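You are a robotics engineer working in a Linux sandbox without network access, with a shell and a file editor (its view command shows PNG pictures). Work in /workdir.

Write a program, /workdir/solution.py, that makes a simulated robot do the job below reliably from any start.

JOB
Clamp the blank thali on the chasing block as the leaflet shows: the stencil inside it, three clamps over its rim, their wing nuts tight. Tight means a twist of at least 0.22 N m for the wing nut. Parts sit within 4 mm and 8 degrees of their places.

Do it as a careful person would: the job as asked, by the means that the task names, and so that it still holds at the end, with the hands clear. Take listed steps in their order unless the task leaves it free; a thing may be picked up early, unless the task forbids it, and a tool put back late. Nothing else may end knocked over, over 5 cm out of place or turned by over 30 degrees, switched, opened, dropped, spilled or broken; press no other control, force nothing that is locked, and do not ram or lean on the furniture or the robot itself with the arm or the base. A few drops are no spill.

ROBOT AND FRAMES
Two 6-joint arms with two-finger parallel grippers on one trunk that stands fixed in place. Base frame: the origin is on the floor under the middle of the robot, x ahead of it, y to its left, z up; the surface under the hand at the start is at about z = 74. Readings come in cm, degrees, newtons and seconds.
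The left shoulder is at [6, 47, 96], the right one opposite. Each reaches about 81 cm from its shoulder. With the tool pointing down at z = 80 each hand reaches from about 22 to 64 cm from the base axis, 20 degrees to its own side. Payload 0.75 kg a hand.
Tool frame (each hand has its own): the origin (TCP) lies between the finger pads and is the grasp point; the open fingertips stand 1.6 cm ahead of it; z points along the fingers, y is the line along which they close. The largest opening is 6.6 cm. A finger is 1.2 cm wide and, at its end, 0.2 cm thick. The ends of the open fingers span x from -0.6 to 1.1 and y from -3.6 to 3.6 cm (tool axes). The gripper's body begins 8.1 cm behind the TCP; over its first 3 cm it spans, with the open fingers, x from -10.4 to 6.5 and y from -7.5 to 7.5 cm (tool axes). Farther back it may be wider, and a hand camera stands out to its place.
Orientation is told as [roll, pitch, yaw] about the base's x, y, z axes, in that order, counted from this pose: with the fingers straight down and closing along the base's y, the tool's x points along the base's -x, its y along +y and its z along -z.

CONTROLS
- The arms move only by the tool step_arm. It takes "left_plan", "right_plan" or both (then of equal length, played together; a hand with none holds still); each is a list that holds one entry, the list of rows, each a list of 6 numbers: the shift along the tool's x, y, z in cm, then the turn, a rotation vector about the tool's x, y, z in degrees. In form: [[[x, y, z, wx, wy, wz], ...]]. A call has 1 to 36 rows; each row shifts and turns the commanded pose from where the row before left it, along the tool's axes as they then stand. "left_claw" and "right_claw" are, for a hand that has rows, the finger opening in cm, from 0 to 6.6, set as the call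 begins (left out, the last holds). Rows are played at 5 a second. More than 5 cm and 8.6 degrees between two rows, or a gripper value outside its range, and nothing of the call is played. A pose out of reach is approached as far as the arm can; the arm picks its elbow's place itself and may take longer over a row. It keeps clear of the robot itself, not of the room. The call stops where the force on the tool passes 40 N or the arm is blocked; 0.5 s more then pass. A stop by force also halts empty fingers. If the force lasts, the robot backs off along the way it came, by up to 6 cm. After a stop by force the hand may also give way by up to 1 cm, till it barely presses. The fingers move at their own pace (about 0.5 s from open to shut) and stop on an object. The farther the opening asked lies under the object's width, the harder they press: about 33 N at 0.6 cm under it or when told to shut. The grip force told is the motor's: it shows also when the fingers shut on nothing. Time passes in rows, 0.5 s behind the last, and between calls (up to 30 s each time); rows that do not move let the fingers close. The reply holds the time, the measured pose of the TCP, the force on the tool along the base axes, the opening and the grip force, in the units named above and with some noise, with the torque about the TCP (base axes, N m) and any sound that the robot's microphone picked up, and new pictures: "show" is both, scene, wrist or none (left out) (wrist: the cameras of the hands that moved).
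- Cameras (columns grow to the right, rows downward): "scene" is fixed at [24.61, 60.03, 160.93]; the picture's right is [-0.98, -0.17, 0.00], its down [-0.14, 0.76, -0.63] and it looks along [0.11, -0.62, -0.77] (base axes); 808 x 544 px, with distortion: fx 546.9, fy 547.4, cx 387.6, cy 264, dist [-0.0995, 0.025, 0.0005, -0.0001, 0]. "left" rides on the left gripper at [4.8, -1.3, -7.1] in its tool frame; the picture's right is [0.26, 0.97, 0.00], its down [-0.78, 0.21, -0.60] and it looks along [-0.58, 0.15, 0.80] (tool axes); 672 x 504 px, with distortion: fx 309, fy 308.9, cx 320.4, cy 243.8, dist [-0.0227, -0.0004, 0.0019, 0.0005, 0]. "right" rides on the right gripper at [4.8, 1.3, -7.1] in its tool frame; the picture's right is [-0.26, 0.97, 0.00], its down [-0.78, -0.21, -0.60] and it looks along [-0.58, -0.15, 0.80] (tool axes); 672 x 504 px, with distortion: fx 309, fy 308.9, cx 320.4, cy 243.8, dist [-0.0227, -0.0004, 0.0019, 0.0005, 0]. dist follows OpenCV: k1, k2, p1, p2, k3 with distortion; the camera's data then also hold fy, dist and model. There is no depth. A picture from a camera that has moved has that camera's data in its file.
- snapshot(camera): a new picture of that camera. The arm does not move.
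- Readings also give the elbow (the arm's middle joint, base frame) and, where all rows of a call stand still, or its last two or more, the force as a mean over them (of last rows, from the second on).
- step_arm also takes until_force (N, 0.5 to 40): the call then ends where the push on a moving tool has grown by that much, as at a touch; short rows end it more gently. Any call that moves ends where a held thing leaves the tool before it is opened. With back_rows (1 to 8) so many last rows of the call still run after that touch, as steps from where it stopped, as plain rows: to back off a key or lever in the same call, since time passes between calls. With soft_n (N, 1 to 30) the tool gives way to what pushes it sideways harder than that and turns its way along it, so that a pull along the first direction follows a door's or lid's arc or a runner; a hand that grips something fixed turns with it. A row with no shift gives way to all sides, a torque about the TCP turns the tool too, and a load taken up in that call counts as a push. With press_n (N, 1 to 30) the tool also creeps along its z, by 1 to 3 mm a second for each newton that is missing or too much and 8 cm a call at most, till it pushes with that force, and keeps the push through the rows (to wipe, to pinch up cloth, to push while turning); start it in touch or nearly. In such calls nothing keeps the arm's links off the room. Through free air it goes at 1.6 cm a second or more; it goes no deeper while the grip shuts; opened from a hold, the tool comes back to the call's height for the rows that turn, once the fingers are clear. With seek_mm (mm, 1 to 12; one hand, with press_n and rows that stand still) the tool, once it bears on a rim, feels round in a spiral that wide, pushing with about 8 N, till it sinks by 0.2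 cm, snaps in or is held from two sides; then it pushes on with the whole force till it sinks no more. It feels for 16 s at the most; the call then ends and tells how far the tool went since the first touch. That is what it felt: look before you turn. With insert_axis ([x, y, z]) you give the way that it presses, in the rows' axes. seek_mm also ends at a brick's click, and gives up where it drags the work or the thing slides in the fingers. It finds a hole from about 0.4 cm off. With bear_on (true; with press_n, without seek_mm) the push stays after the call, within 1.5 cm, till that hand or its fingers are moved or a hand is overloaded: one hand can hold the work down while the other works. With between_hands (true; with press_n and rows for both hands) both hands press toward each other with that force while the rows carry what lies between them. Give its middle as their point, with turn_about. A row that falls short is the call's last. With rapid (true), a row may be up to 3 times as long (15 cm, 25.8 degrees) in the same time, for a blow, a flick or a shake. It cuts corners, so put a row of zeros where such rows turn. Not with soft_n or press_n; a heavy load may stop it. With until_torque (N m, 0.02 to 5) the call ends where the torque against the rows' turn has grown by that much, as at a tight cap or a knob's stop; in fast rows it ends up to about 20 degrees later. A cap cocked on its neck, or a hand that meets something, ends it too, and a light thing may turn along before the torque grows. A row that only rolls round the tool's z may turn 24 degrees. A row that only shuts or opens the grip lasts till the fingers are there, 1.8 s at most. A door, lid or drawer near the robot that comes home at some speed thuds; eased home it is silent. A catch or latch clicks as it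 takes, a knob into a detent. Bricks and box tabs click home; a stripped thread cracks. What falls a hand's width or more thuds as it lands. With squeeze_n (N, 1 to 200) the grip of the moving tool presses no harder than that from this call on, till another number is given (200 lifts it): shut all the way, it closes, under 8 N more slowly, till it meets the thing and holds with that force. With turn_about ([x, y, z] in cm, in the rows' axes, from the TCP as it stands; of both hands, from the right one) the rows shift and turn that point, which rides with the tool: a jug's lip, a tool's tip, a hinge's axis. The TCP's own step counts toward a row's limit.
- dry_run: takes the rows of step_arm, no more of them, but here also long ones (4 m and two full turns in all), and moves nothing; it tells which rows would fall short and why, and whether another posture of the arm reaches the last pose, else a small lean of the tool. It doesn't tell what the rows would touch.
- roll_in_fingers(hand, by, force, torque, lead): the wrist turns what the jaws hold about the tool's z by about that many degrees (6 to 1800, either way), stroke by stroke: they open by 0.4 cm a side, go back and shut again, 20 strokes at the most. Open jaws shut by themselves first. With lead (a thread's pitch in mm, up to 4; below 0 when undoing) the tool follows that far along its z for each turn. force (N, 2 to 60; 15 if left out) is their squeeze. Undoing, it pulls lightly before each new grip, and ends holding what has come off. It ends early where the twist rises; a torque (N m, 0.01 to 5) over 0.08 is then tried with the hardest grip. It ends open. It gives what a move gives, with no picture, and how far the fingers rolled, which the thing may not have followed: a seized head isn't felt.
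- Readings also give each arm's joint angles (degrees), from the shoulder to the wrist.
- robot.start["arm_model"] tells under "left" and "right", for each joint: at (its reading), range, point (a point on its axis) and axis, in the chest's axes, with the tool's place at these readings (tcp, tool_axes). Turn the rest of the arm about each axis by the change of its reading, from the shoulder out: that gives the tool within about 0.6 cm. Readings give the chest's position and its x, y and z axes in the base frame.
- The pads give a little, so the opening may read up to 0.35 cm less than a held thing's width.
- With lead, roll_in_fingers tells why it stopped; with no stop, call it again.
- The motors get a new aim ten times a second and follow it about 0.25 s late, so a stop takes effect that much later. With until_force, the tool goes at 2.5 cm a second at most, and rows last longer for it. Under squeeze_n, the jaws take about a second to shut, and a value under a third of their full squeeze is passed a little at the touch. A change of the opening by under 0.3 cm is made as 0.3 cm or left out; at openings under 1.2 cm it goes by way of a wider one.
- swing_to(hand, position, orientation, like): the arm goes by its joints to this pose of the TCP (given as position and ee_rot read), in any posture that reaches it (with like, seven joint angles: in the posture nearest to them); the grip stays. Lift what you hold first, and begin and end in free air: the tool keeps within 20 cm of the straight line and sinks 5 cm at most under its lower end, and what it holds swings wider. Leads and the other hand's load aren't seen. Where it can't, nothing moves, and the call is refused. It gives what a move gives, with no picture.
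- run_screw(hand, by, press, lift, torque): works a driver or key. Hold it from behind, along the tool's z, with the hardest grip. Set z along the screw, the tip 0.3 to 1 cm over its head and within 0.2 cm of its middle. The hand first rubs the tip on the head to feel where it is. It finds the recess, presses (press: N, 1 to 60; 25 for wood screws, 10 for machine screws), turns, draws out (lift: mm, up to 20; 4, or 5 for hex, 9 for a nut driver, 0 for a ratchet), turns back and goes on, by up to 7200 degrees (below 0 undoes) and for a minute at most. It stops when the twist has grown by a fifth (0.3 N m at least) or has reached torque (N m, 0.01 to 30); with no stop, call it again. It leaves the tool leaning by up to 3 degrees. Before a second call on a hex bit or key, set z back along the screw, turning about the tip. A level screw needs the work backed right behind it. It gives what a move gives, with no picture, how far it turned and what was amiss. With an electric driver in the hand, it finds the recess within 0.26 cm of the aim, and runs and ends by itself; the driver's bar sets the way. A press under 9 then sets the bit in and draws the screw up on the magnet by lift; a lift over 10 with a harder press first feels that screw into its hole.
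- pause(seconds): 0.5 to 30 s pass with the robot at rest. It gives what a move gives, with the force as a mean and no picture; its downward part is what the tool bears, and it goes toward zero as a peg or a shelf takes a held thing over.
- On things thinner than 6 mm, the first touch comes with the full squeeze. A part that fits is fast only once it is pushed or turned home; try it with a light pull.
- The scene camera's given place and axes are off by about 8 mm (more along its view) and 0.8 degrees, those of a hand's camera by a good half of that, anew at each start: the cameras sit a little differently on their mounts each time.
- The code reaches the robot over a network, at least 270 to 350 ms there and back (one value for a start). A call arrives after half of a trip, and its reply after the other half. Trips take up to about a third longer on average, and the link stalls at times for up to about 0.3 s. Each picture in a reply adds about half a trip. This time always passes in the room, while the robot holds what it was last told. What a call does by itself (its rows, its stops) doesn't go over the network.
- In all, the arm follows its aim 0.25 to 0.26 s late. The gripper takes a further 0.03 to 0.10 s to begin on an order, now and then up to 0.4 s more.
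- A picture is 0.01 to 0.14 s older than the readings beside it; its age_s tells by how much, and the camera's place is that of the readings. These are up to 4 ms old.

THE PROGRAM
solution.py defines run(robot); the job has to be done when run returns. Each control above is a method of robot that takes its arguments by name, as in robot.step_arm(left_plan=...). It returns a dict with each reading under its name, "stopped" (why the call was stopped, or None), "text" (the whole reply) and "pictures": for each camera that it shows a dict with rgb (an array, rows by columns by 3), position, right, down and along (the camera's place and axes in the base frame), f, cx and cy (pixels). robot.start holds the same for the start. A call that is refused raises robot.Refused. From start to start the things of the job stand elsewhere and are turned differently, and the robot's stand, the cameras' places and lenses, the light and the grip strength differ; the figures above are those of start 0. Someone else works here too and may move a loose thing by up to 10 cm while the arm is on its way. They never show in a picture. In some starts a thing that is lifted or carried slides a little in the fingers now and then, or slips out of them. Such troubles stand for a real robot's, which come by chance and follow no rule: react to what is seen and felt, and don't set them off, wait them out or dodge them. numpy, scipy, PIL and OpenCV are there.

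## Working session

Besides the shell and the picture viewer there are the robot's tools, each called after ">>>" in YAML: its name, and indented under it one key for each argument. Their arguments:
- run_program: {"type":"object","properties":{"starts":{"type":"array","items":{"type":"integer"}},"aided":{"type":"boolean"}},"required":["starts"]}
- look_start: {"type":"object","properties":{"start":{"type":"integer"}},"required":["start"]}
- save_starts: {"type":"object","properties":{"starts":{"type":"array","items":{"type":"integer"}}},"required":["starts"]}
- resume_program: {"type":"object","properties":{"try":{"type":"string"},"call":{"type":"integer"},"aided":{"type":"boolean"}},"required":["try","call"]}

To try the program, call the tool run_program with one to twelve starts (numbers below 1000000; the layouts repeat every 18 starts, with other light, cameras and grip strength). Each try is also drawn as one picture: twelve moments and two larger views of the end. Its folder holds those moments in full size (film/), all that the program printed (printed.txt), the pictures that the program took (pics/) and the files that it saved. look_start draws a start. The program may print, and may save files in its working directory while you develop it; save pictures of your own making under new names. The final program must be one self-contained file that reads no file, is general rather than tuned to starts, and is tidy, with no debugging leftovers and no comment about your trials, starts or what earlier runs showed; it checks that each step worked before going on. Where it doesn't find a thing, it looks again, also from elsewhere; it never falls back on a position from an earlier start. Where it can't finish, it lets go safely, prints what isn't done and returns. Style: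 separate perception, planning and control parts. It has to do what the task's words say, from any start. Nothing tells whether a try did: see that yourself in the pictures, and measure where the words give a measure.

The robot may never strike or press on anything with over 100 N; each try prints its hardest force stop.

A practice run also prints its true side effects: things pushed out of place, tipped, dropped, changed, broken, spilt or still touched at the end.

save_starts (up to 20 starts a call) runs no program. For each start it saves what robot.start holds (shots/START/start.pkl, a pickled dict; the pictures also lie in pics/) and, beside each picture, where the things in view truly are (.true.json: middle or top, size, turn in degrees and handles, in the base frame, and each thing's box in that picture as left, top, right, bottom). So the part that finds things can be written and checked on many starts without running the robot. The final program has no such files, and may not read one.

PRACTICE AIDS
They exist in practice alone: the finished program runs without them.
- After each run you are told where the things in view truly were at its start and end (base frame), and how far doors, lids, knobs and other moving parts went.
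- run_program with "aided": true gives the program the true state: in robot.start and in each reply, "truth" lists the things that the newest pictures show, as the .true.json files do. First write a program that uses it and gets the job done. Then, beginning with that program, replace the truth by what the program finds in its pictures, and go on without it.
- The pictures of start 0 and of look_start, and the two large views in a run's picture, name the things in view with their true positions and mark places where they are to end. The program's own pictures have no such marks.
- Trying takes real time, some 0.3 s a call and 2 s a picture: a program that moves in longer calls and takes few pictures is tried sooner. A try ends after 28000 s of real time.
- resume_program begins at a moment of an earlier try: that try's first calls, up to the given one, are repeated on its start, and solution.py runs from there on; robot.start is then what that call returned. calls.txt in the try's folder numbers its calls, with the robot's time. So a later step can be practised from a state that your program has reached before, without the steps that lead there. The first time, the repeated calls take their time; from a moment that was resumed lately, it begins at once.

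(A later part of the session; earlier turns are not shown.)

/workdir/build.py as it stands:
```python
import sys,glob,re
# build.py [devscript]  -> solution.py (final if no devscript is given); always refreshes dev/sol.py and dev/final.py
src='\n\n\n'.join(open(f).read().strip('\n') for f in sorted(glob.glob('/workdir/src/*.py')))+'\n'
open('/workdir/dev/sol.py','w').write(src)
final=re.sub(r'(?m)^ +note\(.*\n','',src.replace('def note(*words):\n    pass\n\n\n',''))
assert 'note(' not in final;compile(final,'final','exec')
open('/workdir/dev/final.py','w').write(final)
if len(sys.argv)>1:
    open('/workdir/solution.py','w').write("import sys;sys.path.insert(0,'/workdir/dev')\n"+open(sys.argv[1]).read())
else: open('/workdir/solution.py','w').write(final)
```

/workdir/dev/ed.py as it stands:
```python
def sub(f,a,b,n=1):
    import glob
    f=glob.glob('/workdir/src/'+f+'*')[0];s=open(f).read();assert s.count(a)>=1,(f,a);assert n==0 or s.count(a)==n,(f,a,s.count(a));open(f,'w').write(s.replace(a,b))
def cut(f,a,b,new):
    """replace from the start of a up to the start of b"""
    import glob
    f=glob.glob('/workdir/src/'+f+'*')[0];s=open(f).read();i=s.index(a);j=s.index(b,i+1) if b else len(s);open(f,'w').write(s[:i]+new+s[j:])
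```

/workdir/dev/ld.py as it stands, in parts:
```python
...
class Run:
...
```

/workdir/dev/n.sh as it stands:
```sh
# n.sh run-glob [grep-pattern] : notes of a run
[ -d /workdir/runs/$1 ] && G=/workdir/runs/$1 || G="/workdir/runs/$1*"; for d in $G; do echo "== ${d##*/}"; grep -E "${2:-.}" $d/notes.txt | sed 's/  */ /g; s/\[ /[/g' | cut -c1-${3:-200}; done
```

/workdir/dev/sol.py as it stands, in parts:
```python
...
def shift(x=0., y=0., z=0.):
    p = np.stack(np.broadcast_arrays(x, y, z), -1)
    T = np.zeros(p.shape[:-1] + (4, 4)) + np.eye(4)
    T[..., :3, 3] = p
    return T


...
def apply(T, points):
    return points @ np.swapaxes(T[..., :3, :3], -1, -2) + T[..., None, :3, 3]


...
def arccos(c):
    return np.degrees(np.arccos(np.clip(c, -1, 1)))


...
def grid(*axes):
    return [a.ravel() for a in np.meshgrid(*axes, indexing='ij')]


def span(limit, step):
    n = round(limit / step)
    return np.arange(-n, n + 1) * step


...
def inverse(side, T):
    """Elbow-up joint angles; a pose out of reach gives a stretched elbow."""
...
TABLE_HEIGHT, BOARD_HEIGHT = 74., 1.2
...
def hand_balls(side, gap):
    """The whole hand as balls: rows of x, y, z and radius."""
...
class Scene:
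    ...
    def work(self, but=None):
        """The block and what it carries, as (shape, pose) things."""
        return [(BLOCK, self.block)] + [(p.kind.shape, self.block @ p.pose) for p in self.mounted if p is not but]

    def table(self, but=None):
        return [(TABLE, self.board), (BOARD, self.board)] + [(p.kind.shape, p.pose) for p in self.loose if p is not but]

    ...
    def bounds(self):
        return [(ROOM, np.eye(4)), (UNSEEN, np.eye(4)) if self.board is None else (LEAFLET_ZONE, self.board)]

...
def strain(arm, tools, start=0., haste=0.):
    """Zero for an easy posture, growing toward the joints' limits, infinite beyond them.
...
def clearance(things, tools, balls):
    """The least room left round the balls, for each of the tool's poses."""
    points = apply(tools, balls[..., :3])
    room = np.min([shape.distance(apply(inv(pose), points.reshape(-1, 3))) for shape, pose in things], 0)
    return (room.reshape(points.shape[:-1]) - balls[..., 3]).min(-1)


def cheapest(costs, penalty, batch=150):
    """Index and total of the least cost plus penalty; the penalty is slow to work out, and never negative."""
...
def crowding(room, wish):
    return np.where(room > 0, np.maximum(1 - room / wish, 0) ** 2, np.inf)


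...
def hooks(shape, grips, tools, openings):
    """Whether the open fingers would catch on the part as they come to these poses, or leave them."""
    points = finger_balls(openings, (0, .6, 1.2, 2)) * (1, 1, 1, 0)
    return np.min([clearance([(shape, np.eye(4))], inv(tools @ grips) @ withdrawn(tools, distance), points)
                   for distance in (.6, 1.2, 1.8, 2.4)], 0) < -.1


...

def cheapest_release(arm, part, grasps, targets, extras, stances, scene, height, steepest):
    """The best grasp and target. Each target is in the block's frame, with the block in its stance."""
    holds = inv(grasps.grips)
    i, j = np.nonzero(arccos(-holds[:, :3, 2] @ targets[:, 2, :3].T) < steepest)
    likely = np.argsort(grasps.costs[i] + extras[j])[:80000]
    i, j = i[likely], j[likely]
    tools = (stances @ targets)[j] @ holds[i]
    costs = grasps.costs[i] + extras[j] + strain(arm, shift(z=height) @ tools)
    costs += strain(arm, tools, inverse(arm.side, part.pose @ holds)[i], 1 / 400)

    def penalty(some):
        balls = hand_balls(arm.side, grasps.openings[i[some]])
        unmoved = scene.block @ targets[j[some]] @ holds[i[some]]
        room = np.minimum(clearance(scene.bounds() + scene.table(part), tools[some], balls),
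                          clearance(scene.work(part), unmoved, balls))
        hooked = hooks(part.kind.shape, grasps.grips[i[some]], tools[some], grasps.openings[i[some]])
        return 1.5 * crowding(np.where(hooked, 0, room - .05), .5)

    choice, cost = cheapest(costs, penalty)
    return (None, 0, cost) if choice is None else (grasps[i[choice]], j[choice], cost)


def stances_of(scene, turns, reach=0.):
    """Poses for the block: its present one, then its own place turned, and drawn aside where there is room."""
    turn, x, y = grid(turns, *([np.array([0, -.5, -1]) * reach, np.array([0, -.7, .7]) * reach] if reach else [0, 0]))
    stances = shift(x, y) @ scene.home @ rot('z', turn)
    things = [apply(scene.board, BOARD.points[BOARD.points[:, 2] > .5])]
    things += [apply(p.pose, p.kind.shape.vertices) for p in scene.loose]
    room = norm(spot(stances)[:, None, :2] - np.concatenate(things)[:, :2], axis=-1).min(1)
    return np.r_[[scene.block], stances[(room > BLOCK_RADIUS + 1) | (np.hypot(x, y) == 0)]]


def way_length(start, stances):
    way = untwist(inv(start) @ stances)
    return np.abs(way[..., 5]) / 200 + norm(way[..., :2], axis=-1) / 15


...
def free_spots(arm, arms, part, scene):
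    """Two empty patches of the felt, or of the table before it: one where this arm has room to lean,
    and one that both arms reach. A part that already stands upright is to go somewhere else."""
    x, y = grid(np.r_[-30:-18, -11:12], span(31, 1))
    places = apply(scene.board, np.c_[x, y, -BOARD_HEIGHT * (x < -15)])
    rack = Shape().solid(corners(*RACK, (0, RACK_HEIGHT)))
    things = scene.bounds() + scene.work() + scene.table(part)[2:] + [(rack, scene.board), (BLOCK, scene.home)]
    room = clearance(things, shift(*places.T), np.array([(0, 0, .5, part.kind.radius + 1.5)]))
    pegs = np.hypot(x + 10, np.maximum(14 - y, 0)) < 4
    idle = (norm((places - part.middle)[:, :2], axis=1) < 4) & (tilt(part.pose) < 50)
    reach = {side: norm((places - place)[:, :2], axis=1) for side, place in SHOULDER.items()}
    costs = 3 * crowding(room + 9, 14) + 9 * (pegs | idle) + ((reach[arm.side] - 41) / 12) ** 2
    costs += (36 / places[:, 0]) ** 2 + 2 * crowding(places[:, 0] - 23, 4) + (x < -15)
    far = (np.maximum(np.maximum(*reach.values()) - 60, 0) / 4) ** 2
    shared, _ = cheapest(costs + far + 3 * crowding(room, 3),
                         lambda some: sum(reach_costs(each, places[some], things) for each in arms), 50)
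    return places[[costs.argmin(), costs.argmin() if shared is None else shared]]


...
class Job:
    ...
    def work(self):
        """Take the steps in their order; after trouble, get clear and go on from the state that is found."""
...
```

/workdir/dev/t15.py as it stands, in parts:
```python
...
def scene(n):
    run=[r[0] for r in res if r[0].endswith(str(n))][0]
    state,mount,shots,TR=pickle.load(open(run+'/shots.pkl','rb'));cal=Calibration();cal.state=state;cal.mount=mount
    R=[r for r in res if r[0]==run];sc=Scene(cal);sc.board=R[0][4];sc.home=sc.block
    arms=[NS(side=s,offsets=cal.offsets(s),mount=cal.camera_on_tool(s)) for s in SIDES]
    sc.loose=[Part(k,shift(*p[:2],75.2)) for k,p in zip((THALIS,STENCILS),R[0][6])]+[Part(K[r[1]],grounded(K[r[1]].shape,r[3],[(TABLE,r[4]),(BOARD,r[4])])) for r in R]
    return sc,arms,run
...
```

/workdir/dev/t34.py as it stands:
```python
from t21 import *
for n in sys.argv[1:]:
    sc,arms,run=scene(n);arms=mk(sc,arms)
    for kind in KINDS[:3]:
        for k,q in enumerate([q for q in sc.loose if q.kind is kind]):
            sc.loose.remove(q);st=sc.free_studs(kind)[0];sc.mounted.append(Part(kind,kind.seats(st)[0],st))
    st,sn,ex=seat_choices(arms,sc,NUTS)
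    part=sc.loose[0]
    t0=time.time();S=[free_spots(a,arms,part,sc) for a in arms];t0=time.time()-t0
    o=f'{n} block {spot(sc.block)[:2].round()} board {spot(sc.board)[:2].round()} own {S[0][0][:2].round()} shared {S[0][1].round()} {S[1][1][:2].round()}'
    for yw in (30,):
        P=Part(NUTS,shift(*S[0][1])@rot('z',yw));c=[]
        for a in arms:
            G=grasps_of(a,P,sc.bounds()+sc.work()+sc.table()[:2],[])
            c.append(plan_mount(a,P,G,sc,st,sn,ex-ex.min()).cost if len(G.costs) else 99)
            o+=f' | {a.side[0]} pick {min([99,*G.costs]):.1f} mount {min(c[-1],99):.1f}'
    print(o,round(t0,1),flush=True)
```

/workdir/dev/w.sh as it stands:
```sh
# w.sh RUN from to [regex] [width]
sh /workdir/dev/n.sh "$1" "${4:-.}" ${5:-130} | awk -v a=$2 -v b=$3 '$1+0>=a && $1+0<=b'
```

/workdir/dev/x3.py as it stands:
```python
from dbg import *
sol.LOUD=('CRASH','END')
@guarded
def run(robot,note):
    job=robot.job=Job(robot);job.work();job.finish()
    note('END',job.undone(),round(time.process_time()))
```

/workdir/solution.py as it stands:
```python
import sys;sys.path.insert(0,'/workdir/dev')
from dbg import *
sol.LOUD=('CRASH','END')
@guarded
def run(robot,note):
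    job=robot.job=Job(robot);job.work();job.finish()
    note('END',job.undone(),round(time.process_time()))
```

>>> run_program:
  starts: [116,115,128,129,131,137,143,130,138]
  aided: true

```text
start 116: the program ran to its end; ended at 2108 s after 836 calls; force stops 0; side effects: none; picture: runs/030_start116/film.png
truly, at the start (base frame, cm): chasing block middle [51.4, -6.2, 79.9], turned -91.0 degrees; blank brass thali middle [55.6, 19.3, 76.2], turned -91.0 degrees; leaf stencil middle [56.4, -38.8, 76.9], turned 170.0 degrees; step clamp middle [49.4, -24.7, 75.8], turned -52.0 degrees; step clamp middle [35.1, -34.3, 75.2], turned -4.0 degrees; step clamp middle [32.6, -19.8, 75.0], turned 84.0 degrees; wing nut middle [34.7, 18.6, 75.0], turned -119.0 degrees; wing nut middle [33.7, 5.8, 74.8], turned 14.0 degrees; wing nut middle [41.3, 20.1, 75.9], turned 29.0 degrees; chasing set board middle [50.9, -6.2, 76.2], turned -91.0 degrees
truly, at the end (base frame, cm): chasing block middle [50.1, -4.7, 79.9], turned -90.0 degrees; blank brass thali middle [50.2, -4.7, 81.0], turned -154.0 degrees; leaf stencil middle [50.3, -4.7, 82.0], turned 179.0 degrees; step clamp middle [45.0, -13.6, 81.3], turned -123.0 degrees; step clamp middle [45.1, 4.3, 81.3], turned 121.0 degrees; step clamp middle [60.4, -4.8, 81.3], turned -1.0 degrees; wing nut middle [45.0, 4.3, 84.1], turned 146.0 degrees; wing nut middle [44.9, -13.6, 84.1], turned 24.0 degrees
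836 END [] 174

start 115: the program ran to its end; ended at 1880 s after 818 calls; force stops 1, the hardest at 40 N; side effects: none; picture: runs/030_start115/film.png
truly, at the start (base frame, cm): chasing block middle [39.4, -11.6, 79.9], turned -9.0 degrees; blank brass thali middle [46.1, 15.1, 76.2], turned -90.0 degrees; leaf stencil middle [50.1, -42.2, 76.9], turned 91.0 degrees; step clamp middle [24.8, -45.6, 74.6], turned -84.0 degrees; step clamp middle [24.8, -35.3, 75.0], turned 118.0 degrees; step clamp middle [37.1, -42.6, 75.8], turned -54.0 degrees; wing nut middle [33.3, 19.5, 76.0], turned 75.0 degrees; wing nut middle [25.6, 16.3, 75.0], turned 8.0 degrees; wing nut middle [30.8, 27.1, 74.8], turned 138.0 degrees; chasing set board middle [41.6, -10.4, 76.2], turned -90.0 degrees; chasing block leaflet middle [72.3, -7.9, 87.3], turned -89.0 degrees
truly, at the end (base frame, cm): chasing block middle [40.2, -11.8, 79.9], turned -13.0 degrees; blank brass thali middle [40.3, -11.7, 81.0], turned -92.0 degrees; leaf stencil middle [40.3, -11.6, 82.0], turned 137.0 degrees; step clamp middle [30.3, -15.0, 81.3], turned -162.0 degrees; step clamp middle [42.5, -1.8, 81.3], turned 81.0 degrees; step clamp middle [47.8, -18.8, 81.3], turned -44.0 degrees; wing nut middle [42.4, -1.8, 84.1], turned 106.0 degrees; wing nut middle [47.8, -18.8, 84.1], turned 20.0 degrees; wing nut middle [30.4, -14.9, 84.1], turned -39.0 degrees; chasing set board middle [41.6, -10.4, 76.2], turned -90.0 degrees
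818 END [] 119

start 128: the program ran to its end; ended at 1703 s after 703 calls; force stops 0; side effects: none; picture: runs/030_start128/film.png
truly, at the start (base frame, cm): chasing block middle [52.1, -5.4, 79.9], turned -90.0 degrees; blank brass thali middle [56.1, 20.1, 76.2], turned -90.0 degrees; leaf stencil middle [57.4, -30.4, 76.9], turned -90.0 degrees; step clamp middle [36.7, -23.6, 75.1], turned -173.0 degrees; step clamp middle [35.8, -40.4, 75.1], turned -116.0 degrees; step clamp middle [45.9, -42.5, 75.2], turned 72.0 degrees; wing nut middle [35.5, 27.9, 75.0], turned 177.0 degrees; wing nut middle [34.7, 19.2, 74.9], turned 10.0 degrees; wing nut middle [40.3, 20.1, 75.9], turned 88.0 degrees; chasing set board middle [51.6, -5.4, 76.2], turned -90.0 degrees
truly, at the end (base frame, cm): chasing block middle [51.5, -4.0, 79.9], turned -91.0 degrees; blank brass thali middle [51.5, -3.9, 81.0], turned -143.0 degrees; leaf stencil middle [51.6, -3.9, 82.0], turned -61.0 degrees; step clamp middle [46.5, 5.0, 81.3], turned 123.0 degrees; step clamp middle [46.3, -12.9, 81.3], turned -124.0 degrees; step clamp middle [61.8, -4.1, 81.3], turned -3.0 degrees; wing nut middle [61.8, -4.1, 84.1], turned 45.0 degrees; wing nut middle [46.2, -12.9, 84.1], turned -101.0 degrees; wing nut middle [46.5, 5.0, 84.1], turned 64.0 degrees
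703 END [] 96

start 129: the program ran to its end; ended at 1678 s after 711 calls; force stops 0; side effects: none; picture: runs/030_start129/film.png
truly, at the start (base frame, cm): chasing block middle [52.1, -5.4, 79.9], turned -90.0 degrees; blank brass thali middle [56.1, 20.1, 76.2], turned -90.0 degrees; leaf stencil middle [57.4, -30.4, 76.9], turned -90.0 degrees; step clamp middle [48.0, -44.8, 75.0], turned 30.0 degrees; step clamp middle [36.1, -34.0, 75.1], turned 148.0 degrees; step clamp middle [38.7, -23.5, 76.8], turned 145.0 degrees; wing nut middle [35.7, 21.2, 75.0], turned 128.0 degrees; wing nut middle [43.8, 19.6, 75.9], turned 118.0 degrees; wing nut middle [35.3, 29.4, 75.0], turned -173.0 degrees; chasing set board middle [51.6, -5.4, 76.2], turned -90.0 degrees
truly, at the end (base frame, cm): chasing block middle [51.4, -4.2, 79.9], turned -89.0 degrees; blank brass thali middle [51.4, -4.0, 81.0], turned -140.0 degrees; leaf stencil middle [51.5, -4.1, 82.0], turned -59.0 degrees; step clamp middle [61.7, -4.1, 81.3], turned 5.0 degrees; step clamp middle [46.1, 4.6, 81.3], turned 118.0 degrees; step clamp middle [46.4, -13.2, 81.3], turned -121.0 degrees; wing nut middle [46.4, -13.2, 84.1], turned -41.0 degrees; wing nut middle [46.1, 4.7, 84.1], turned 68.0 degrees; wing nut middle [61.7, -4.0, 84.1], turned -151.0 degrees
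711 END [] 88

start 131: the program ran to its end; ended at 1781 s after 764 calls; force stops 1, the hardest at 40 N; side effects: none; picture: runs/030_start131/film.png
truly, at the start (base frame, cm): chasing block middle [51.0, -3.8, 79.9], turned -92.0 degrees; blank brass thali middle [59.1, 26.0, 76.2], turned -94.0 degrees; leaf stencil middle [59.5, -36.8, 76.9], turned -95.0 degrees; step clamp middle [44.0, -20.4, 75.8], turned -82.0 degrees; step clamp middle [33.9, -28.8, 75.2], turned -65.0 degrees; step clamp middle [38.2, -40.4, 75.1], turned -164.0 degrees; wing nut middle [43.0, 14.8, 76.0], turned 113.0 degrees; wing nut middle [42.6, 24.1, 76.0], turned -19.0 degrees; wing nut middle [37.2, 14.9, 75.9], turned -94.0 degrees; chasing set board middle [50.5, -3.7, 76.2], turned -92.0 degrees
truly, at the end (base frame, cm): chasing block middle [51.1, -3.7, 79.9], turned -88.0 degrees; blank brass thali middle [51.2, -3.8, 81.0], turned -104.0 degrees; leaf stencil middle [51.3, -3.8, 82.0], turned -28.0 degrees; step clamp middle [61.4, -3.4, 81.3], turned 1.0 degrees; step clamp middle [46.3, -12.8, 81.3], turned -121.0 degrees; step clamp middle [45.6, 5.0, 81.3], turned 124.0 degrees; wing nut middle [46.3, -12.8, 84.1], turned 48.0 degrees; wing nut middle [61.4, -3.4, 84.1], turned -63.0 degrees
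764 END [] 115

start 137: the program ran to its end; ended at 4826 s after 978 calls; force stops 0; side effects: cb dog1 on the floor; picture: runs/030_start137/film.png
truly, at the start (base frame, cm): chasing block middle [52.1, -5.4, 79.9], turned -90.0 degrees; blank brass thali middle [56.8, 29.9, 76.2], turned 39.0 degrees; leaf stencil middle [58.1, -34.3, 76.9], turned 83.0 degrees; step clamp middle [36.2, -23.0, 76.0], turned -170.0 degrees; step clamp middle [38.3, -30.2, 75.8], turned -86.0 degrees; step clamp middle [45.1, -44.7, 74.6], turned 109.0 degrees; wing nut middle [34.2, 30.7, 74.8], turned -60.0 degrees; wing nut middle [35.3, 24.1, 74.8], turned -93.0 degrees; wing nut middle [34.5, -1.8, 74.9], turned 31.0 degrees; chasing set board middle [51.6, -5.4, 76.2], turned -90.0 degrees
truly, at the end (base frame, cm): chasing block middle [52.4, -5.3, 79.9], turned -104.0 degrees; blank brass thali middle [52.4, -5.3, 81.0], turned -53.0 degrees; leaf stencil middle [52.4, -5.3, 82.0], turned 106.0 degrees; step clamp middle [49.4, 4.6, 81.3], turned 106.0 degrees; step clamp middle [45.3, -12.7, 81.3], turned -136.0 degrees; wing nut middle [34.2, 30.7, 74.8], turned -60.0 degrees; wing nut middle [35.3, 24.1, 74.8], turned -93.0 degrees; wing nut middle [34.5, -1.8, 74.9], turned 31.0 degrees
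978 END ['1 clamp not in place', '3 wing nut not in place'] 1147

start 143: the program ran to its end; ended at 1857 s after 779 calls; force stops 1, the hardest at 40 N; side effects: none; picture: runs/030_start143/film.png
truly, at the start (base frame, cm): chasing block middle [51.6, -4.5, 79.9], turned -91.0 degrees; blank brass thali middle [60.9, 29.1, 76.2], turned 112.0 degrees; leaf stencil middle [56.4, -29.6, 76.9], turned -91.0 degrees; step clamp middle [45.0, -43.1, 75.0], turned -178.0 degrees; step clamp middle [32.7, -8.0, 75.0], turned 70.0 degrees; step clamp middle [34.7, -22.0, 75.7], turned -149.0 degrees; wing nut middle [41.7, 31.2, 75.7], turned 111.0 degrees; wing nut middle [40.2, 13.5, 76.0], turned 40.0 degrees; wing nut middle [34.5, 5.0, 74.9], turned 52.0 degrees; chasing set board middle [51.1, -4.5, 76.2], turned -91.0 degrees
truly, at the end (base frame, cm): chasing block middle [50.8, -3.2, 79.9], turned -91.0 degrees; blank brass thali middle [50.8, -3.1, 81.0], turned 62.0 degrees; leaf stencil middle [50.9, -3.3, 82.0], turned -92.0 degrees; step clamp middle [45.4, -12.0, 81.3], turned -121.0 degrees; step clamp middle [45.8, 5.8, 81.3], turned 120.0 degrees; step clamp middle [61.1, -3.5, 81.3], turned 2.0 degrees; wing nut middle [45.4, -12.0, 84.1], turned -57.0 degrees; wing nut middle [45.8, 5.8, 84.1], turned 89.0 degrees; wing nut middle [61.1, -3.4, 84.1], turned -73.0 degrees
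779 END [] 129

start 130: the program ran to its end; ended at 4834 s after 1198 calls; force stops 0; side effects: cb nut0 on the floor; cb nut1 on the floor; picture: runs/030_start130/film.png
truly, at the start (base frame, cm): chasing block middle [52.1, -5.4, 79.9], turned -90.0 degrees; blank brass thali middle [57.1, 30.1, 76.2], turned 15.0 degrees; leaf stencil middle [58.3, -40.7, 76.9], turned 120.0 degrees; step clamp middle [35.9, -24.0, 75.2], turned 22.0 degrees; step clamp middle [36.9, -31.8, 75.8], turned -94.0 degrees; step clamp middle [42.1, -43.2, 75.2], turned 116.0 degrees; wing nut middle [43.5, 14.2, 76.0], turned -88.0 degrees; wing nut middle [35.1, 15.7, 75.0], turned 25.0 degrees; wing nut middle [34.7, -14.6, 74.8], turned -121.0 degrees; chasing set board middle [51.6, -5.4, 76.2], turned -90.0 degrees
truly, at the end (base frame, cm): chasing block middle [52.4, -5.4, 79.9], turned -89.0 degrees; blank brass thali middle [52.6, -5.4, 81.0], turned -33.0 degrees; leaf stencil middle [52.7, -5.3, 82.0], turned 121.0 degrees; step clamp middle [62.8, -5.2, 81.3], turned 1.0 degrees; step clamp middle [47.5, -14.5, 81.3], turned -119.0 degrees; step clamp middle [47.2, 3.4, 81.3], turned 122.0 degrees; wing nut middle [62.7, -5.2, 84.1], turned -121.0 degrees
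1198 END ['2 wing nut not in place'] 790

start 138: the program ran to its end; ended at 5990 s after 1520 calls; force stops 1, the hardest at 40 N; side effects: cb nut1 on the floor; picture: runs/030_start138/film.png
truly, at the start (base frame, cm): chasing block middle [57.1, -0.4, 79.9], turned -90.0 degrees; blank brass thali middle [62.6, 28.8, 76.2], turned 79.0 degrees; leaf stencil middle [63.2, -34.4, 76.9], turned 166.0 degrees; step clamp middle [39.1, 0.8, 74.6], turned -67.0 degrees; step clamp middle [39.6, -27.5, 75.2], turned -18.0 degrees; step clamp middle [42.3, -37.0, 74.6], turned 146.0 degrees; wing nut middle [43.6, 31.6, 76.0], turned 134.0 degrees; wing nut middle [44.6, 24.2, 76.0], turned 27.0 degrees; wing nut middle [40.7, 16.7, 75.0], turned 61.0 degrees; chasing set board middle [56.6, -0.4, 76.2], turned -90.0 degrees
truly, at the end (base frame, cm): chasing block middle [55.1, -0.3, 79.9], turned -89.0 degrees; blank brass thali middle [55.2, -0.3, 81.0], turned 32.0 degrees; leaf stencil middle [55.2, -0.3, 82.0], turned 151.0 degrees; step clamp middle [49.7, 8.4, 81.3], turned 119.0 degrees; step clamp middle [50.2, -9.4, 81.3], turned -121.0 degrees; step clamp middle [65.4, -0.1, 81.3], turned 1.0 degrees; wing nut middle [65.4, -0.1, 84.1], turned -98.0 degrees; wing nut middle [40.9, 51.5, 1.2], turned 17.0 degrees; wing nut middle [49.7, 8.5, 84.1], turned -8.0 degrees
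1520 END ['1 wing nut not in place'] 1176
```

```bash
cd /workdir && for s in 130 137 138; do echo == $s; sh dev/n.sh 030_start$s 'PLAN|SEAT|TROUBLE|REST' 150 | awk '{print}' | head -24; done; sh dev/n.sh 030_start116 'REST' 100;  sh dev/n.sh 030_start128 'REST' 100; ls runs/030_start130 runs/030_start130/film
```

```text
== 130
== 030_start130
57 PLAN thali left 0.69 seated True move [0. 0. 0.] at [57.69 30.02 76.27] 0.09 width 0.20 shown 1.00 leans 29.96 29.99
81 SEAT thali 0.96 [0.12 0.12 0.11 -0.01 -0.19 8. ]
81 PLAN stencil right 0.43 seated True move [0. 0. 0.] at [58.22 -40.9 77.03] 0.39 width 2.36 shown 1.00 leans 17.88 18.13
103 SEAT stencil 0.94 [0.21 0.06 0.11 -0.27 0.02 0.33]
103 PLAN clamp right 0.33 seated True move [0. 0. 0.] at [36.98 -31.79 75.98] 28.43 width 2.00 shown 0.77 leans 17.92 10.50
130 SEAT clamp 0.83 [0.1 0.11 -0.15 0.61 -0.8 -0.16]
130 PLAN clamp right 1.85 seated True move [0.01 -0.02 45.01] at [42.04 -43.15 75.43] 41.55 width 2.00 shown 0.77 leans 29.42 12.13
150 PLAN clamp right 0.61 seated True move [0. 0. 0.] at [42.04 -43.15 75.43] 41.55 width 2.00 shown 0.77 leans 29.42 12.13
172 SEAT clamp 0.63 [0.16 -0.11 -0.27 -4.48 0.12 0.12]
172 TROUBLE Trouble('the clamp does not sit on its seat')
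176 PLAN clamp right 0.30 seated True move [0. 0. 0.] at [42.55 -3.03 81.2 ] 4.48 width 2.00 shown 0.71 leans 6.98 5.24
201 SEAT clamp 0.78 [0.02 -0.14 -0.06 -0.5 -0.8 -0.56]
201 PLAN clamp right 2.49 seated True move [0.07 0.25 -121.37] at [35.91 -23.68 75.43] 41.86 width 2.00 shown 0.73 leans 6.05 35.81
239 PLAN clamp right 0.95 seated True move [0. 0. 0.] at [35.91 -23.68 75.43] 41.86 width 2.00 shown 0.73 leans 6.05 35.81
260 SEAT clamp 0.76 [0.13 0.01 -0.05 0.74 -0.3 -0.26]
260 PLAN wing nut right 3.93 seated True move [-0.73 -4.35 1.62] at [35.02 -14.45 74.96] 96.81 width 1.07 shown 0.80 leans 46.90 52.52
279 PLAN wing nut left 5.56 seated False move [0. 0. 0.] at [44.01 14.24 76.17] 96.75 width 1.07 shown 0.82 leans 46.88 43.26
287 REST 4.15
342 PLAN wing nut right 6.93 seated True move [0. 0. 0.] at [35.02 -14.45 74.96] 96.81 width 3.99 shown 0.89 leans 47.75 55.78
362 SEAT wing nut 0.85 [0.04 -0.03 0.19 -0.04 -0.3 0.2 ]
520 PLAN wing nut left 6.89 seated False move [0. 0. -0.] at [35.6 15.8 75.14] 88.57 width 1.07 shown 0.75 leans 27.73 50.64
527 REST 4.41
583 TROUBLE Trouble('no wing nut within reach')
== 137
== 030_start137
52 PLAN thali left 0.66 seated True move [0. 0. 0.] at [56.78 30.62 76.13] 0.06 width 0.20 shown 1.00 leans 29.97 29.92
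71 SEAT thali 0.90 [-0.04 0.21 0.09 0.15 0.01 -8. ]
71 PLAN stencil right 0.42 seated True move [0. 0. 0.] at [58.7 -33.73 77.04] 0.30 width 2.36 shown 1.00 leans 24.00 23.69
93 SEAT stencil 0.95 [0.08 -0.06 0.16 -0.07 0.1 -0.43]
93 PLAN clamp right 0.98 seated True move [0. 0. -0.] at [45.8 -44.17 74.74] 27.86 width 2.00 shown 0.73 leans 11.01 16.86
123 SEAT clamp 0.87 [-0.05 0.08 0.01 0.17 -0.3 -1.99]
123 PLAN clamp right 4.75 seated True move [0.01 0. -60.04] at [38.83 -29.73 75.92] 28.01 width 2.00 shown 0.75 leans 16.49 26.86
157 PLAN clamp right 3.95 seated True move [0. 0. -0.] at [38.83 -29.73 75.92] 28.01 width 2.00 shown 0.75 leans 16.49 26.86
165 REST 3.63
232 PLAN clamp right 5.58 seated True move [0.07 -0.45 42.9 ] at [36.62 -22.33 76.14] 88.81 width 5.30 shown 0.81 leans 47.86 46.68
301 PLAN clamp right 4.56 seated True move [0. 0. 0.] at [36.62 -22.33 76.14] 88.81 width 5.30 shown 0.81 leans 47.86 46.68
329 SEAT clamp 0.78 [-0.05 0.01 -0.03 -1.3 -0.17 0.35]
375 TROUBLE Trouble('no clamp within reach')
431 TROUBLE Trouble('no clamp within reach')
485 TROUBLE Trouble('no clamp within reach')
536 TROUBLE Trouble('no clamp within reach')
592 TROUBLE Trouble('no clamp within reach')
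648 TROUBLE Trouble('no clamp within reach')
701 TROUBLE Trouble('no clamp within reach')
757 TROUBLE Trouble('no clamp within reach')
806 TROUBLE Trouble('no clamp within reach')
858 TROUBLE Trouble('no clamp within reach')
911 TROUBLE Trouble('no clamp within reach')
== 138
== 030_start138
52 PLAN thali left 0.63 seated True move [0. 0. 0.] at [62.49 28.75 76.04] 0.14 width 0.20 shown 1.00 leans 29.96 30.07
72 SEAT thali 0.96 [0.11 0.13 0.1 0.29 -0.14 8. ]
72 PLAN stencil right 1.23 seated True move [0. 0. -0.] at [63.15 -34.55 76.7 ] 0.21 width 2.36 shown 1.00 leans 36.13 35.99
98 SEAT stencil 0.93 [0.13 -0.02 0.12 -0.05 0.14 -0.47]
98 PLAN clamp right 0.94 seated True move [0. 0. -0.] at [39.64 -27.59 75.22] 41.97 width 2.00 shown 0.73 leans 17.96 24.02
137 SEAT clamp 0.53 [-0.04 0.16 -0.08 0.92 -0.55 -3.6 ]
137 PLAN clamp left 1.45 seated True move [-0. 0. -0.] at [39.18 0.66 74.58] 27.85 width 2.00 shown 0.75 leans 5.78 22.08
162 SEAT clamp 0.72 [0.06 -0.01 -0.24 -0.91 -0.87 0.04]
162 PLAN clamp right 2.60 seated True move [0.08 0.11 -164.93] at [42.36 -37.06 74.61] 26.96 width 2.00 shown 0.73 leans 10.88 16.09
271 TROUBLE Trouble('the block does not move')
274 PLAN clamp right 1.04 seated True move [0. -0. -0.] at [42.36 -37.06 74.61] 26.96 width 2.00 shown 0.60 leans 16.88 10.09
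314 SEAT clamp 0.80 [0.02 0.01 -0.09 0.28 -0.1 -1.35]
314 PLAN wing nut left 3.66 seated True move [3.95 -2.72 -130.93] at [43.66 31.51 75.94] 96.30 width 1.07 shown 0.80 leans 50.69 48.94
358 PLAN wing nut left 3.30 seated True move [-0.08 0.81 -1.86] at [43.66 31.51 75.94] 96.30 width 1.07 shown 0.80 leans 50.69 48.94
392 SEAT wing nut 0.83 [-0.01 0.02 0.07 0.6 1.17 -0.8 ]
509 PLAN wing nut left 5.31 seated False move [0. 0. 0.] at [44.63 24.18 75.99] 93.93 width 1.07 shown 0.80 leans 19.13 53.41
515 REST 4.90
578 PLAN wing nut left 11.39 seated False move [0. 0. 0.] at [40.75 16.56 74.93] 87.26 width 1.20 shown 0.50 leans 5.48 5.48
587 REST 7.21
649 PLAN wing nut left 3.27 seated True move [0.04 -1.21 -85.87] at [50.48 31.96 75.96] 95.41 width 1.07 shown 0.84 leans 51.13 45.77
744 PLAN wing nut left 3.27 seated True move [0. 0. 0.] at [50.48 31.96 75.96] 95.41 width 1.07 shown 0.84 leans 51.13 45.77
770 SEAT wing nut 0.84 [0.02 0.07 0.07 -0.69 -0.39 1.3 ]
919 PLAN wing nut left 40.45 seated False move [0. 0. -0.] at [61.63 4.53 80.33] 114.20 width 1.20 shown 0.73 leans 35.10 28.54
== 030_start116
308 REST 8.83
456 REST 7.83
== 030_start128
559 REST 4.97
runs/030_start130:
calls.txt
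film
film.png
log.pkl
notes.txt
pics
printed.txt
snap.pkl
solution.py

runs/030_start130/film:
00_0s.png
01_76s.png
02_244s.png
03_480s.png
04_834s.png
05_1155s.png
06_1762s.png
07_2424s.png
08_2991s.png
09_3495s.png
10_4304s.png
11_4834s.png
```

View /workdir/runs/030_start130/film.png

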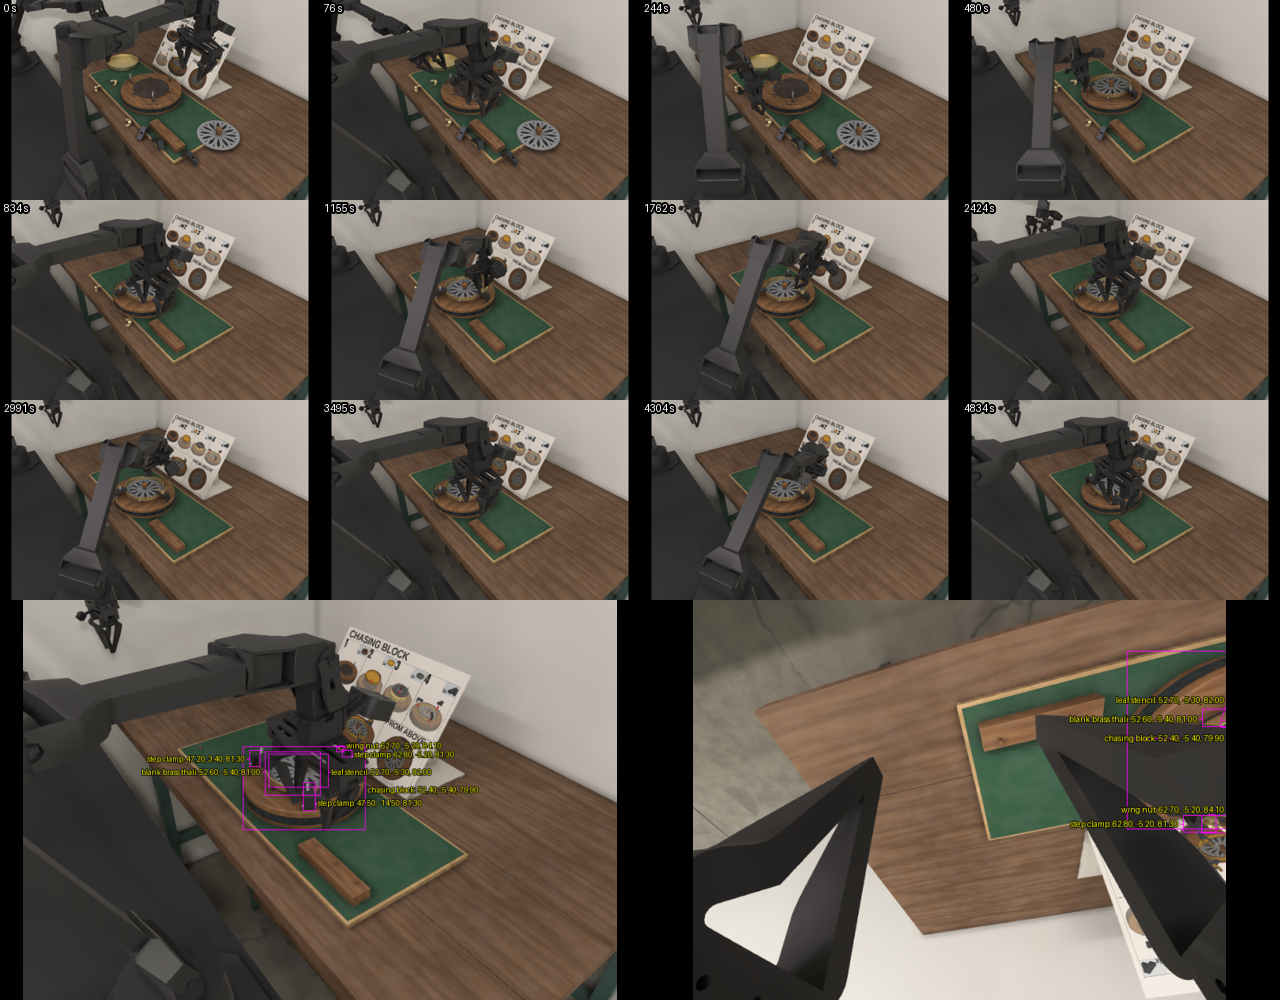

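```bash
cd /workdir/dev && cat > a_tmp.py <<'E'
from t25 import *
for g in ('030_start130','030_start137','030_start138','030_start129'):
    r=Run(g);x=r.L[-1][2];print(g,len(r.L),x['left_position'],x['right_position'])
E
python3 a_tmp.py; cd ..; tail -4 runs/030_start130/notes.txt | cut -c1-200; tail -3 runs/030_start130/calls.txt | cut -c1-200;  sh dev/w.sh 030_start138 162 275 'STROKE|stroke|turned|TROUBLE|gaps' 170; sh dev/w.sh 030_start137 157 232 '' 150 | head -20
```

```text
030_start130 1199 [27.81, 40.91, 102.44] [30.07, -42.32, 102.8]
030_start137 979 [28.84, 40.57, 102.76] [28.33, -41.88, 102.72]
030_start138 1521 [28.78, 41.56, 102.75] [29.13, -40.85, 102.22]
030_start129 712 [27.62, 41.17, 102.54] [29.39, -40.28, 102.26]
1190 turned None [ 0.33 -0.1  -0.22  0.    0.    1.45] [-2.0, 21.6, -0.1] [-23.9, -8.2, 5.0]
1195 block 0.68 511 [-0.05 -0.07 -0.05 -0.03  0.05 -0.44]
1195 stroke [ 0.3  -0.16 -0.22  0.    0.    1.  ] [ 0.3  -0.16 -0.22  0.    0.    1.  ]
1198 END ['2 wing nut not in place'] 790
1196 4826.0 s step_arm
1197 4827.5 s step_arm
1198 4833.5 s step_arm
162 STROKE [0.01 0.01 -0.01 0. 0. -14.99] [0.08 0.11 -0.09 -0. -0. -164.93] [np.float64(32.0), np.float64(24.0)]
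171 gaps [0.73, 0.73]
172 turned None [0.43 -0.24 0.02 0. 0. 10.64] [-32.3, 13.7, 5.6] [25.0, 5.2, 0.2]
173 turned None [0.51 0.17 0.02 0. 0. -1.59] [-32.2, 13.1, 4.1] [23.5, 4.3, -0.5]
178 stroke [0.47 0.1 0.01 0. 0. -1.64] [0.41 -0.13 0.09 0. 0. -16.7 ]
178 STROKE [-0.04 0. -0.01 0. 0. -14.83] [-0.43 0. -0.09 -0. -0. -148.3 ] [np.float64(48.0), np.float64(24.0)]
191 gaps [0.73, 0.73]
192 turned None [0.83 0.15 0.03 0. 0. 8.14] [-28.9, 11.8, 6.6] [20.4, 4.2, -2.3]
193 turned None [0.21 0.31 0.03 0. 0. -0.25] [-31.1, 13.2, 5.2] [-6.5, -18.8, 0.9]
198 stroke [0.27 0.35 0.04 0. 0. -0.14] [0.78 0.05 0.12 0. 0. -31.68]
198 STROKE [-0.14 -0.1 -0.03 0. 0. -29.63] [-0.64 -0.45 -0.12 -0. -0. -133.32] [np.float64(40.0), np.float64(32.0)]
208 gaps [0.73, 0.73]
209 turned None [0.84 1.34 0.08 0. 0. 10.14] [-26.4, 21.8, 9.3] [-9.1, -24.7, 3.4]
210 turned None [0.02 0.79 0.08 0. 0. 1.13] [8.6, -1.3, -1.5] [-6.7, -26.2, 3.5]
211 turned None [-0.03 0.66 0.08 0. 0. 1. ] [23.0, -9.1, -4.2] [23.8, 11.5, -2.2]
216 stroke [-0.04 0.62 0.08 0. 0. 1.44] [1.14 0.37 0.17 0. 0. -59.87]
216 STROKE [-0.14 -0.64 -0.09 0. 0. -57.34] [-0.25 -1.17 -0.17 -0. -0. -105.13] [np.float64(24.0), np.float64(40.0)]
227 gaps [0.73, 0.73]
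228 turned None [0.59 -0.31 0.07 0. 0. 10.08] [-29.9, 10.3, 4.1] [0.0, -14.5, 0.3]
229 turned stopped in row 4 (left hand): the force on the tool passed its limit at 40 N (the readings are from after the stop); the commanded pose is now the measured one
234 stroke [0.36 0.04 0.07 0. 0. 6.81] [0.38 -0.17 0.14 -0. -0. -110.4 ]
234 STROKE [-0.01 -0.15 -0.05 0. 0. -19.85] [-0.03 -0.42 -0.14 0. 0. -54.6 ] [np.float64(32.0), np.float64(24.0)]
247 gaps [1.25, 0.73]
248 turned None [0.45 0.22 0.06 0. 0. 9.66] [-26.4, 8.1, 5.3] [23.9, 8.3, -5.5]
249 turned None [-0.16 0.25 0.06 0. 0. -1.37] [-27.9, 10.6, 6.0] [20.0, 5.1, -5.5]
254 stroke [-0.29 0.1 0.05 0. 0. -0.46] [0.51 0.04 0.14 -0. -0. -130.72]
254 STROKE [0.16 -0.15 -0.06 0. 0. -14.69] [0.36 -0.36 -0.14 0. 0. -34.28] [np.float64(40.0), np.float64(24.0)]
264 gaps [0.73, 0.73]
265 turned None [-0.17 0.53 0.05 0. 0. 10.07] [-30.3, 12.8, 9.4] [24.2, 6.1, -2.7]
266 turned None [-0.33 0.27 0.05 0. 0. -0.01] [-32.3, 13.5, 6.7] [-1.9, -14.8, 0.7]
271 stroke [-0.39 0.3 0.05 0. 0. 0.23] [0.78 0. 0.13 -0. -0. -145.18]
271 TROUBLE Trouble('the block does not move')
157 block 0.78 372 [-0.12 -0.07 -0.03 0.2 0.08 0.72]
157 stroke [-0.09 0.45 0.06 0. 0. 2.1 ] [0.34 0.3 0.06 0. 0. -57.9 ]
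157 PLAN clamp right 3.95 seated True move [0. 0. -0.] at [38.83 -29.73 75.92] 28.01 width 2.00 shown 0.75 leans 16.49 26.86
158 pre 0.85 172 [0.05 -0.05 -0.05]
163 down [0.2 0.07 0.11]
164 gap 2.24 2.00
165 grip 0.88 93 1.94 [-0.14 -0.03 0.34 -11.64 -0.5 0.91]
165 mount inf 0
165 REST 3.63
166 grip 0.85 93 1.94 [0.02 0. -0.03 -0.13 -0.77 -0.21]
172 inspect clamp [28.94 -8.07 75. ] 0.23 [29.38 -7.18 77.37] 101.04
181 inspect clamp [51.5 -11. 81.15] 0.29 [50.55 -11.29 80.04] 7.13
184 inspect clamp [46.25 -3.5 81.15] 0.31 [47.45 -6.39 82.92] 118.57
185 inspect clamp [46.25 -3.5 81.15] 0.29 [45.76 -6.3 81.2 ] 53.01
188 inspect clamp [54.75 -11.25 81.15] 0.34 [56.28 -9.19 83.35] 119.80
189 inspect clamp [54.75 -11.25 81.15] 0.31 [56.29 -9.24 83.43] 120.37
190 inspect clamp [54.75 -11.25 81.15] 0.31 [53.85 -9.9 80.2 ] 36.84
191 inspect clamp [54.75 -11.25 81.15] 0.26 [52.48 -10.26 82.69] 116.13
194 inspect clamp [46.5 -6.75 81.15] 0.35 [42.87 -6.05 82. ] 92.69
195 inspect clamp [46.5 -6.75 81.15] 0.30 [47.29 -6.86 80.04] 27.99
```

```bash
cd /workdir/dev && python3 - <<'E'
from ed import *
sub('g','''    """Two empty patches of the felt, or of the table before it: one where this arm has room to lean,
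    and one that both arms reach. A part that already stands upright is to go somewhere else."""
    x, y = grid(np.r_[-30:-18, -11:12], span(31, 1))
    places = apply(scene.board, np.c_[x, y, -BOARD_HEIGHT * (x < -15)])
''','''    """Two empty patches of the felt: one where this arm has room to lean, and one that both arms reach.
    A part that already stands upright is to go somewhere else."""
    x, y = grid(span(12, 1), span(31, 1))
    places = apply(scene.board, np.c_[x, y, 0 * x])
''')
sub('g','''    costs = 3 * crowding(room + 9, 14) + 9 * (pegs | idle) + ((reach[arm.side] - 41) / 12) ** 2
    costs += (36 / places[:, 0]) ** 2 + 2 * crowding(places[:, 0] - 23, 4) + (x < -15)
''','''    costs = 3 * crowding(room + 9, 14) + ((reach[arm.side] - 41) / 12) ** 2 + (36 / places[:, 0]) ** 2
    costs += 9 * (pegs | idle) + (np.abs(x) > 11)
''')
sub('g','np.maximum(14 - y, 0)) < 4','np.maximum(17 - y, 0)) < 4')
E
cd .. && python3 build.py dev/x3.py && cd dev 
(python3 t34.py 12 14 18 19 20 21 22 23 24 > /tmp/o1 2>&1 &) ; python3 t34.py 25 26 27 28 29 31 33 34 35 > /tmp/o2 2>&1; sleep 8; cat /tmp/o1 /tmp/o2
```

```text
12 block [57. -1.] board [57. -1.] own [51. 30.] shared [45. 10. 75.] [45. 10.] | l pick 0.1 mount 0.4 | r pick 1.1 mount 1.9 1.7
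14 block [43. -7.] board [42. -7.] own [43. 24.] shared [31.  6. 75.] [31.  6.] | l pick 0.0 mount 0.7 | r pick 0.2 mount 0.3 1.5
18 block [41. -2.] board [40. -2.] own [45. 29.] shared [29. 10. 75.] [ 28. -14.] | l pick 0.0 mount 0.3 | r pick 0.7 mount 1.1 1.5
19 block [41. -7.] board [41. -7.] own [44. 24.] shared [30.  6. 75.] [30.  6.] | l pick 0.0 mount 0.6 | r pick 0.2 mount 0.3 1.4
20 block [52. -5.] board [51. -5.] own [46. 26.] shared [40.  8. 75.] [39.  7.] | l pick 0.0 mount 0.5 | r pick 0.6 mount 1.2 1.3
21 block [52. -6.] board [51. -6.] own [48. 25.] shared [41.  7. 75.] [41.  7.] | l pick 0.0 mount 0.6 | r pick 0.6 mount 1.2 1.7
22 block [53. -5.] board [52. -5.] own [46. 26.] shared [40.  8. 75.] [40.  7.] | l pick 0.0 mount 0.3 | r pick 0.6 mount 1.2 1.6
23 block [51. -4.] board [50. -3.] own [47. 28.] shared [39.  9. 75.] [39.  9.] | l pick 0.0 mount 0.5 | r pick 0.6 mount 1.2 1.6
24 block [47. -0.] board [47. -0.] own [46. 31.] shared [35. 12. 75.] [ 35. -12.] | l pick 0.0 mount 0.2 | r pick 0.6 mount 1.4 1.7
25 block [ 39. -11.] board [ 42. -10.] own [42. 21.] shared [35.  7. 75.] [30.  3.] | l pick 0.0 mount 0.3 | r pick 0.3 mount 0.4 1.9
26 block [52. -7.] board [52. -7.] own [47. 24.] shared [41.  6. 75.] [41.  6.] | l pick 0.0 mount 1.5 | r pick 0.5 mount 1.1 1.8
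27 block [38. -6.] board [37. -6.] own [44. 25.] shared [26.  7. 75.] [26.  7.] | l pick 0.0 mount 0.7 | r pick 0.5 mount 0.9 1.4
28 block [ 42. -10.] board [ 42. -11.] own [44. 20.] shared [31.  2. 75.] [31.  2.] | l pick 0.0 mount 1.2 | r pick 0.0 mount 0.4 1.5
29 block [52. -5.] board [52. -5.] own [46. 26.] shared [40.  8. 75.] [40.  7.] | l pick 0.0 mount 2.3 | r pick 0.6 mount 1.2 1.5
31 block [38. -4.] board [41. -4.] own [45. 27.] shared [45. 27. 75.] [ 47. -35.] | l pick 0.0 mount 0.2 | r pick 99.0 mount 99.0 11.1
33 block [47. -0.] board [46. -0.] own [47. 31.] shared [34. 11. 75.] [ 34. -13.] | l pick 0.0 mount 0.2 | r pick 0.6 mount 1.1 1.4
34 block [46. -0.] board [45. -0.] own [45. 29.] shared [33. 12. 75.] [ 33. -12.] | l pick 0.0 mount 0.2 | r pick 0.6 mount 1.4 1.5
35 block [52. -4.] board [52. -4.] own [46. 27.] shared [40.  8. 75.] [40.  8.] | l pick 0.0 mount 0.8 | r pick 0.6 mount 1.2 1.4
```

```bash
cd /workdir/dev && python3 - <<'E'
from ed import *
cut('g','def cheapest_release(','def stances_of(','''def cheapest_release(arm, part, grasps, targets, extras, stances, scene, height, steepest):
    """The best grasp and target. Each target is in the block's frame, with the block in its stance."""
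    holds, stances = inv(grasps.grips), np.broadcast_to(stances, targets.shape)
    i, j = np.nonzero(arccos(-holds[:, :3, 2] @ targets[:, 2, :3].T) < steepest)
    likely = np.argsort(grasps.costs[i] + extras[j])[:80000]
    i, j = i[likely], j[likely]
    tools = (stances @ targets)[j] @ holds[i]
    costs = grasps.costs[i] + extras[j] + strain(arm, shift(z=height) @ tools)
    costs += strain(arm, tools, inverse(arm.side, part.pose @ holds)[i], 1 / 400)

    def penalty(some):
        balls, back = hand_balls(arm.side, grasps.openings[i[some]]), scene.block @ inv(stances[j[some]])
        room = np.minimum(clearance(scene.bounds() + scene.table(part), tools[some], balls),
                          clearance(scene.work(part), back @ tools[some], balls))
        barred = clearance(scene.work(part), back @ shift(z=.25) @ part.pose @ holds[i[some]], balls) < .08
        barred &= way_length(scene.block, stances[j[some]]) > 1e-3
        hooked = hooks(part.kind.shape, grasps.grips[i[some]], tools[some], grasps.openings[i[some]])
        return 1.5 * crowding(np.where(hooked | barred, 0, room - .05), .5)

    choice, cost = cheapest(costs, penalty)
    return (None, 0, cost) if choice is None else (grasps[i[choice]], j[choice], cost)


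''')
E
cd .. && python3 build.py dev/x3.py && cd dev && (python3 t21.py 0 26 20 > /tmp/o1 2>&1 &) ; timeout 500 python3 t21.py 1 12 29 > /tmp/o2 2>&1; sleep 20; cat /tmp/o1 /tmp/o2
```

```text
26 [52. -7.] -2 | r0.5/16 ~32(0,0,45) r1.2/42 ~32(0,0,-15) r2.4/54 | ~32~40(-4,-0,96) l6.8/77[l10] r10.0/18Rs[50,-38] ~40(-2,1,0) r3.0/46[l6] l10.7/5Rs[46,24] l3.4/47[r0] 98
20 [52. -5.] 0 | r0.3/7 ~24(-0,0,45) r0.6/2 ~32~40(-0,0,-75) r0.8/18 | ~32~32~24~40(-4,3,96) l4.5/73[l2] ~32(-1,1,0) l5.7/43[l4] l6.7/53R[39,9] l3.1/41[r0] 101
12 [57. -1.] 0 | r0.4/12 l1.5/9 ~32~40~40~40(0,0,-90) r0.8/35 | ~40(-4,3,-96) l3.3/48[r10] l4.8/54R[51,30] ~40~32(-2,0,0) l0.2/10[l6] l9.4/16Rs[51,30] l2.6/40[r4] 127
29 [52. -5.] 0 | r0.8/3 ~24(-0,0,45) r0.6/22 ~40~32(0,0,105) r3.9/45 | ~40(0,3,84) l2.9/60[l12] ~32(-1,1,-0) l4.3/50[l4] l9.7/30Rs[46,26] l2.7/43[r0] 98
```

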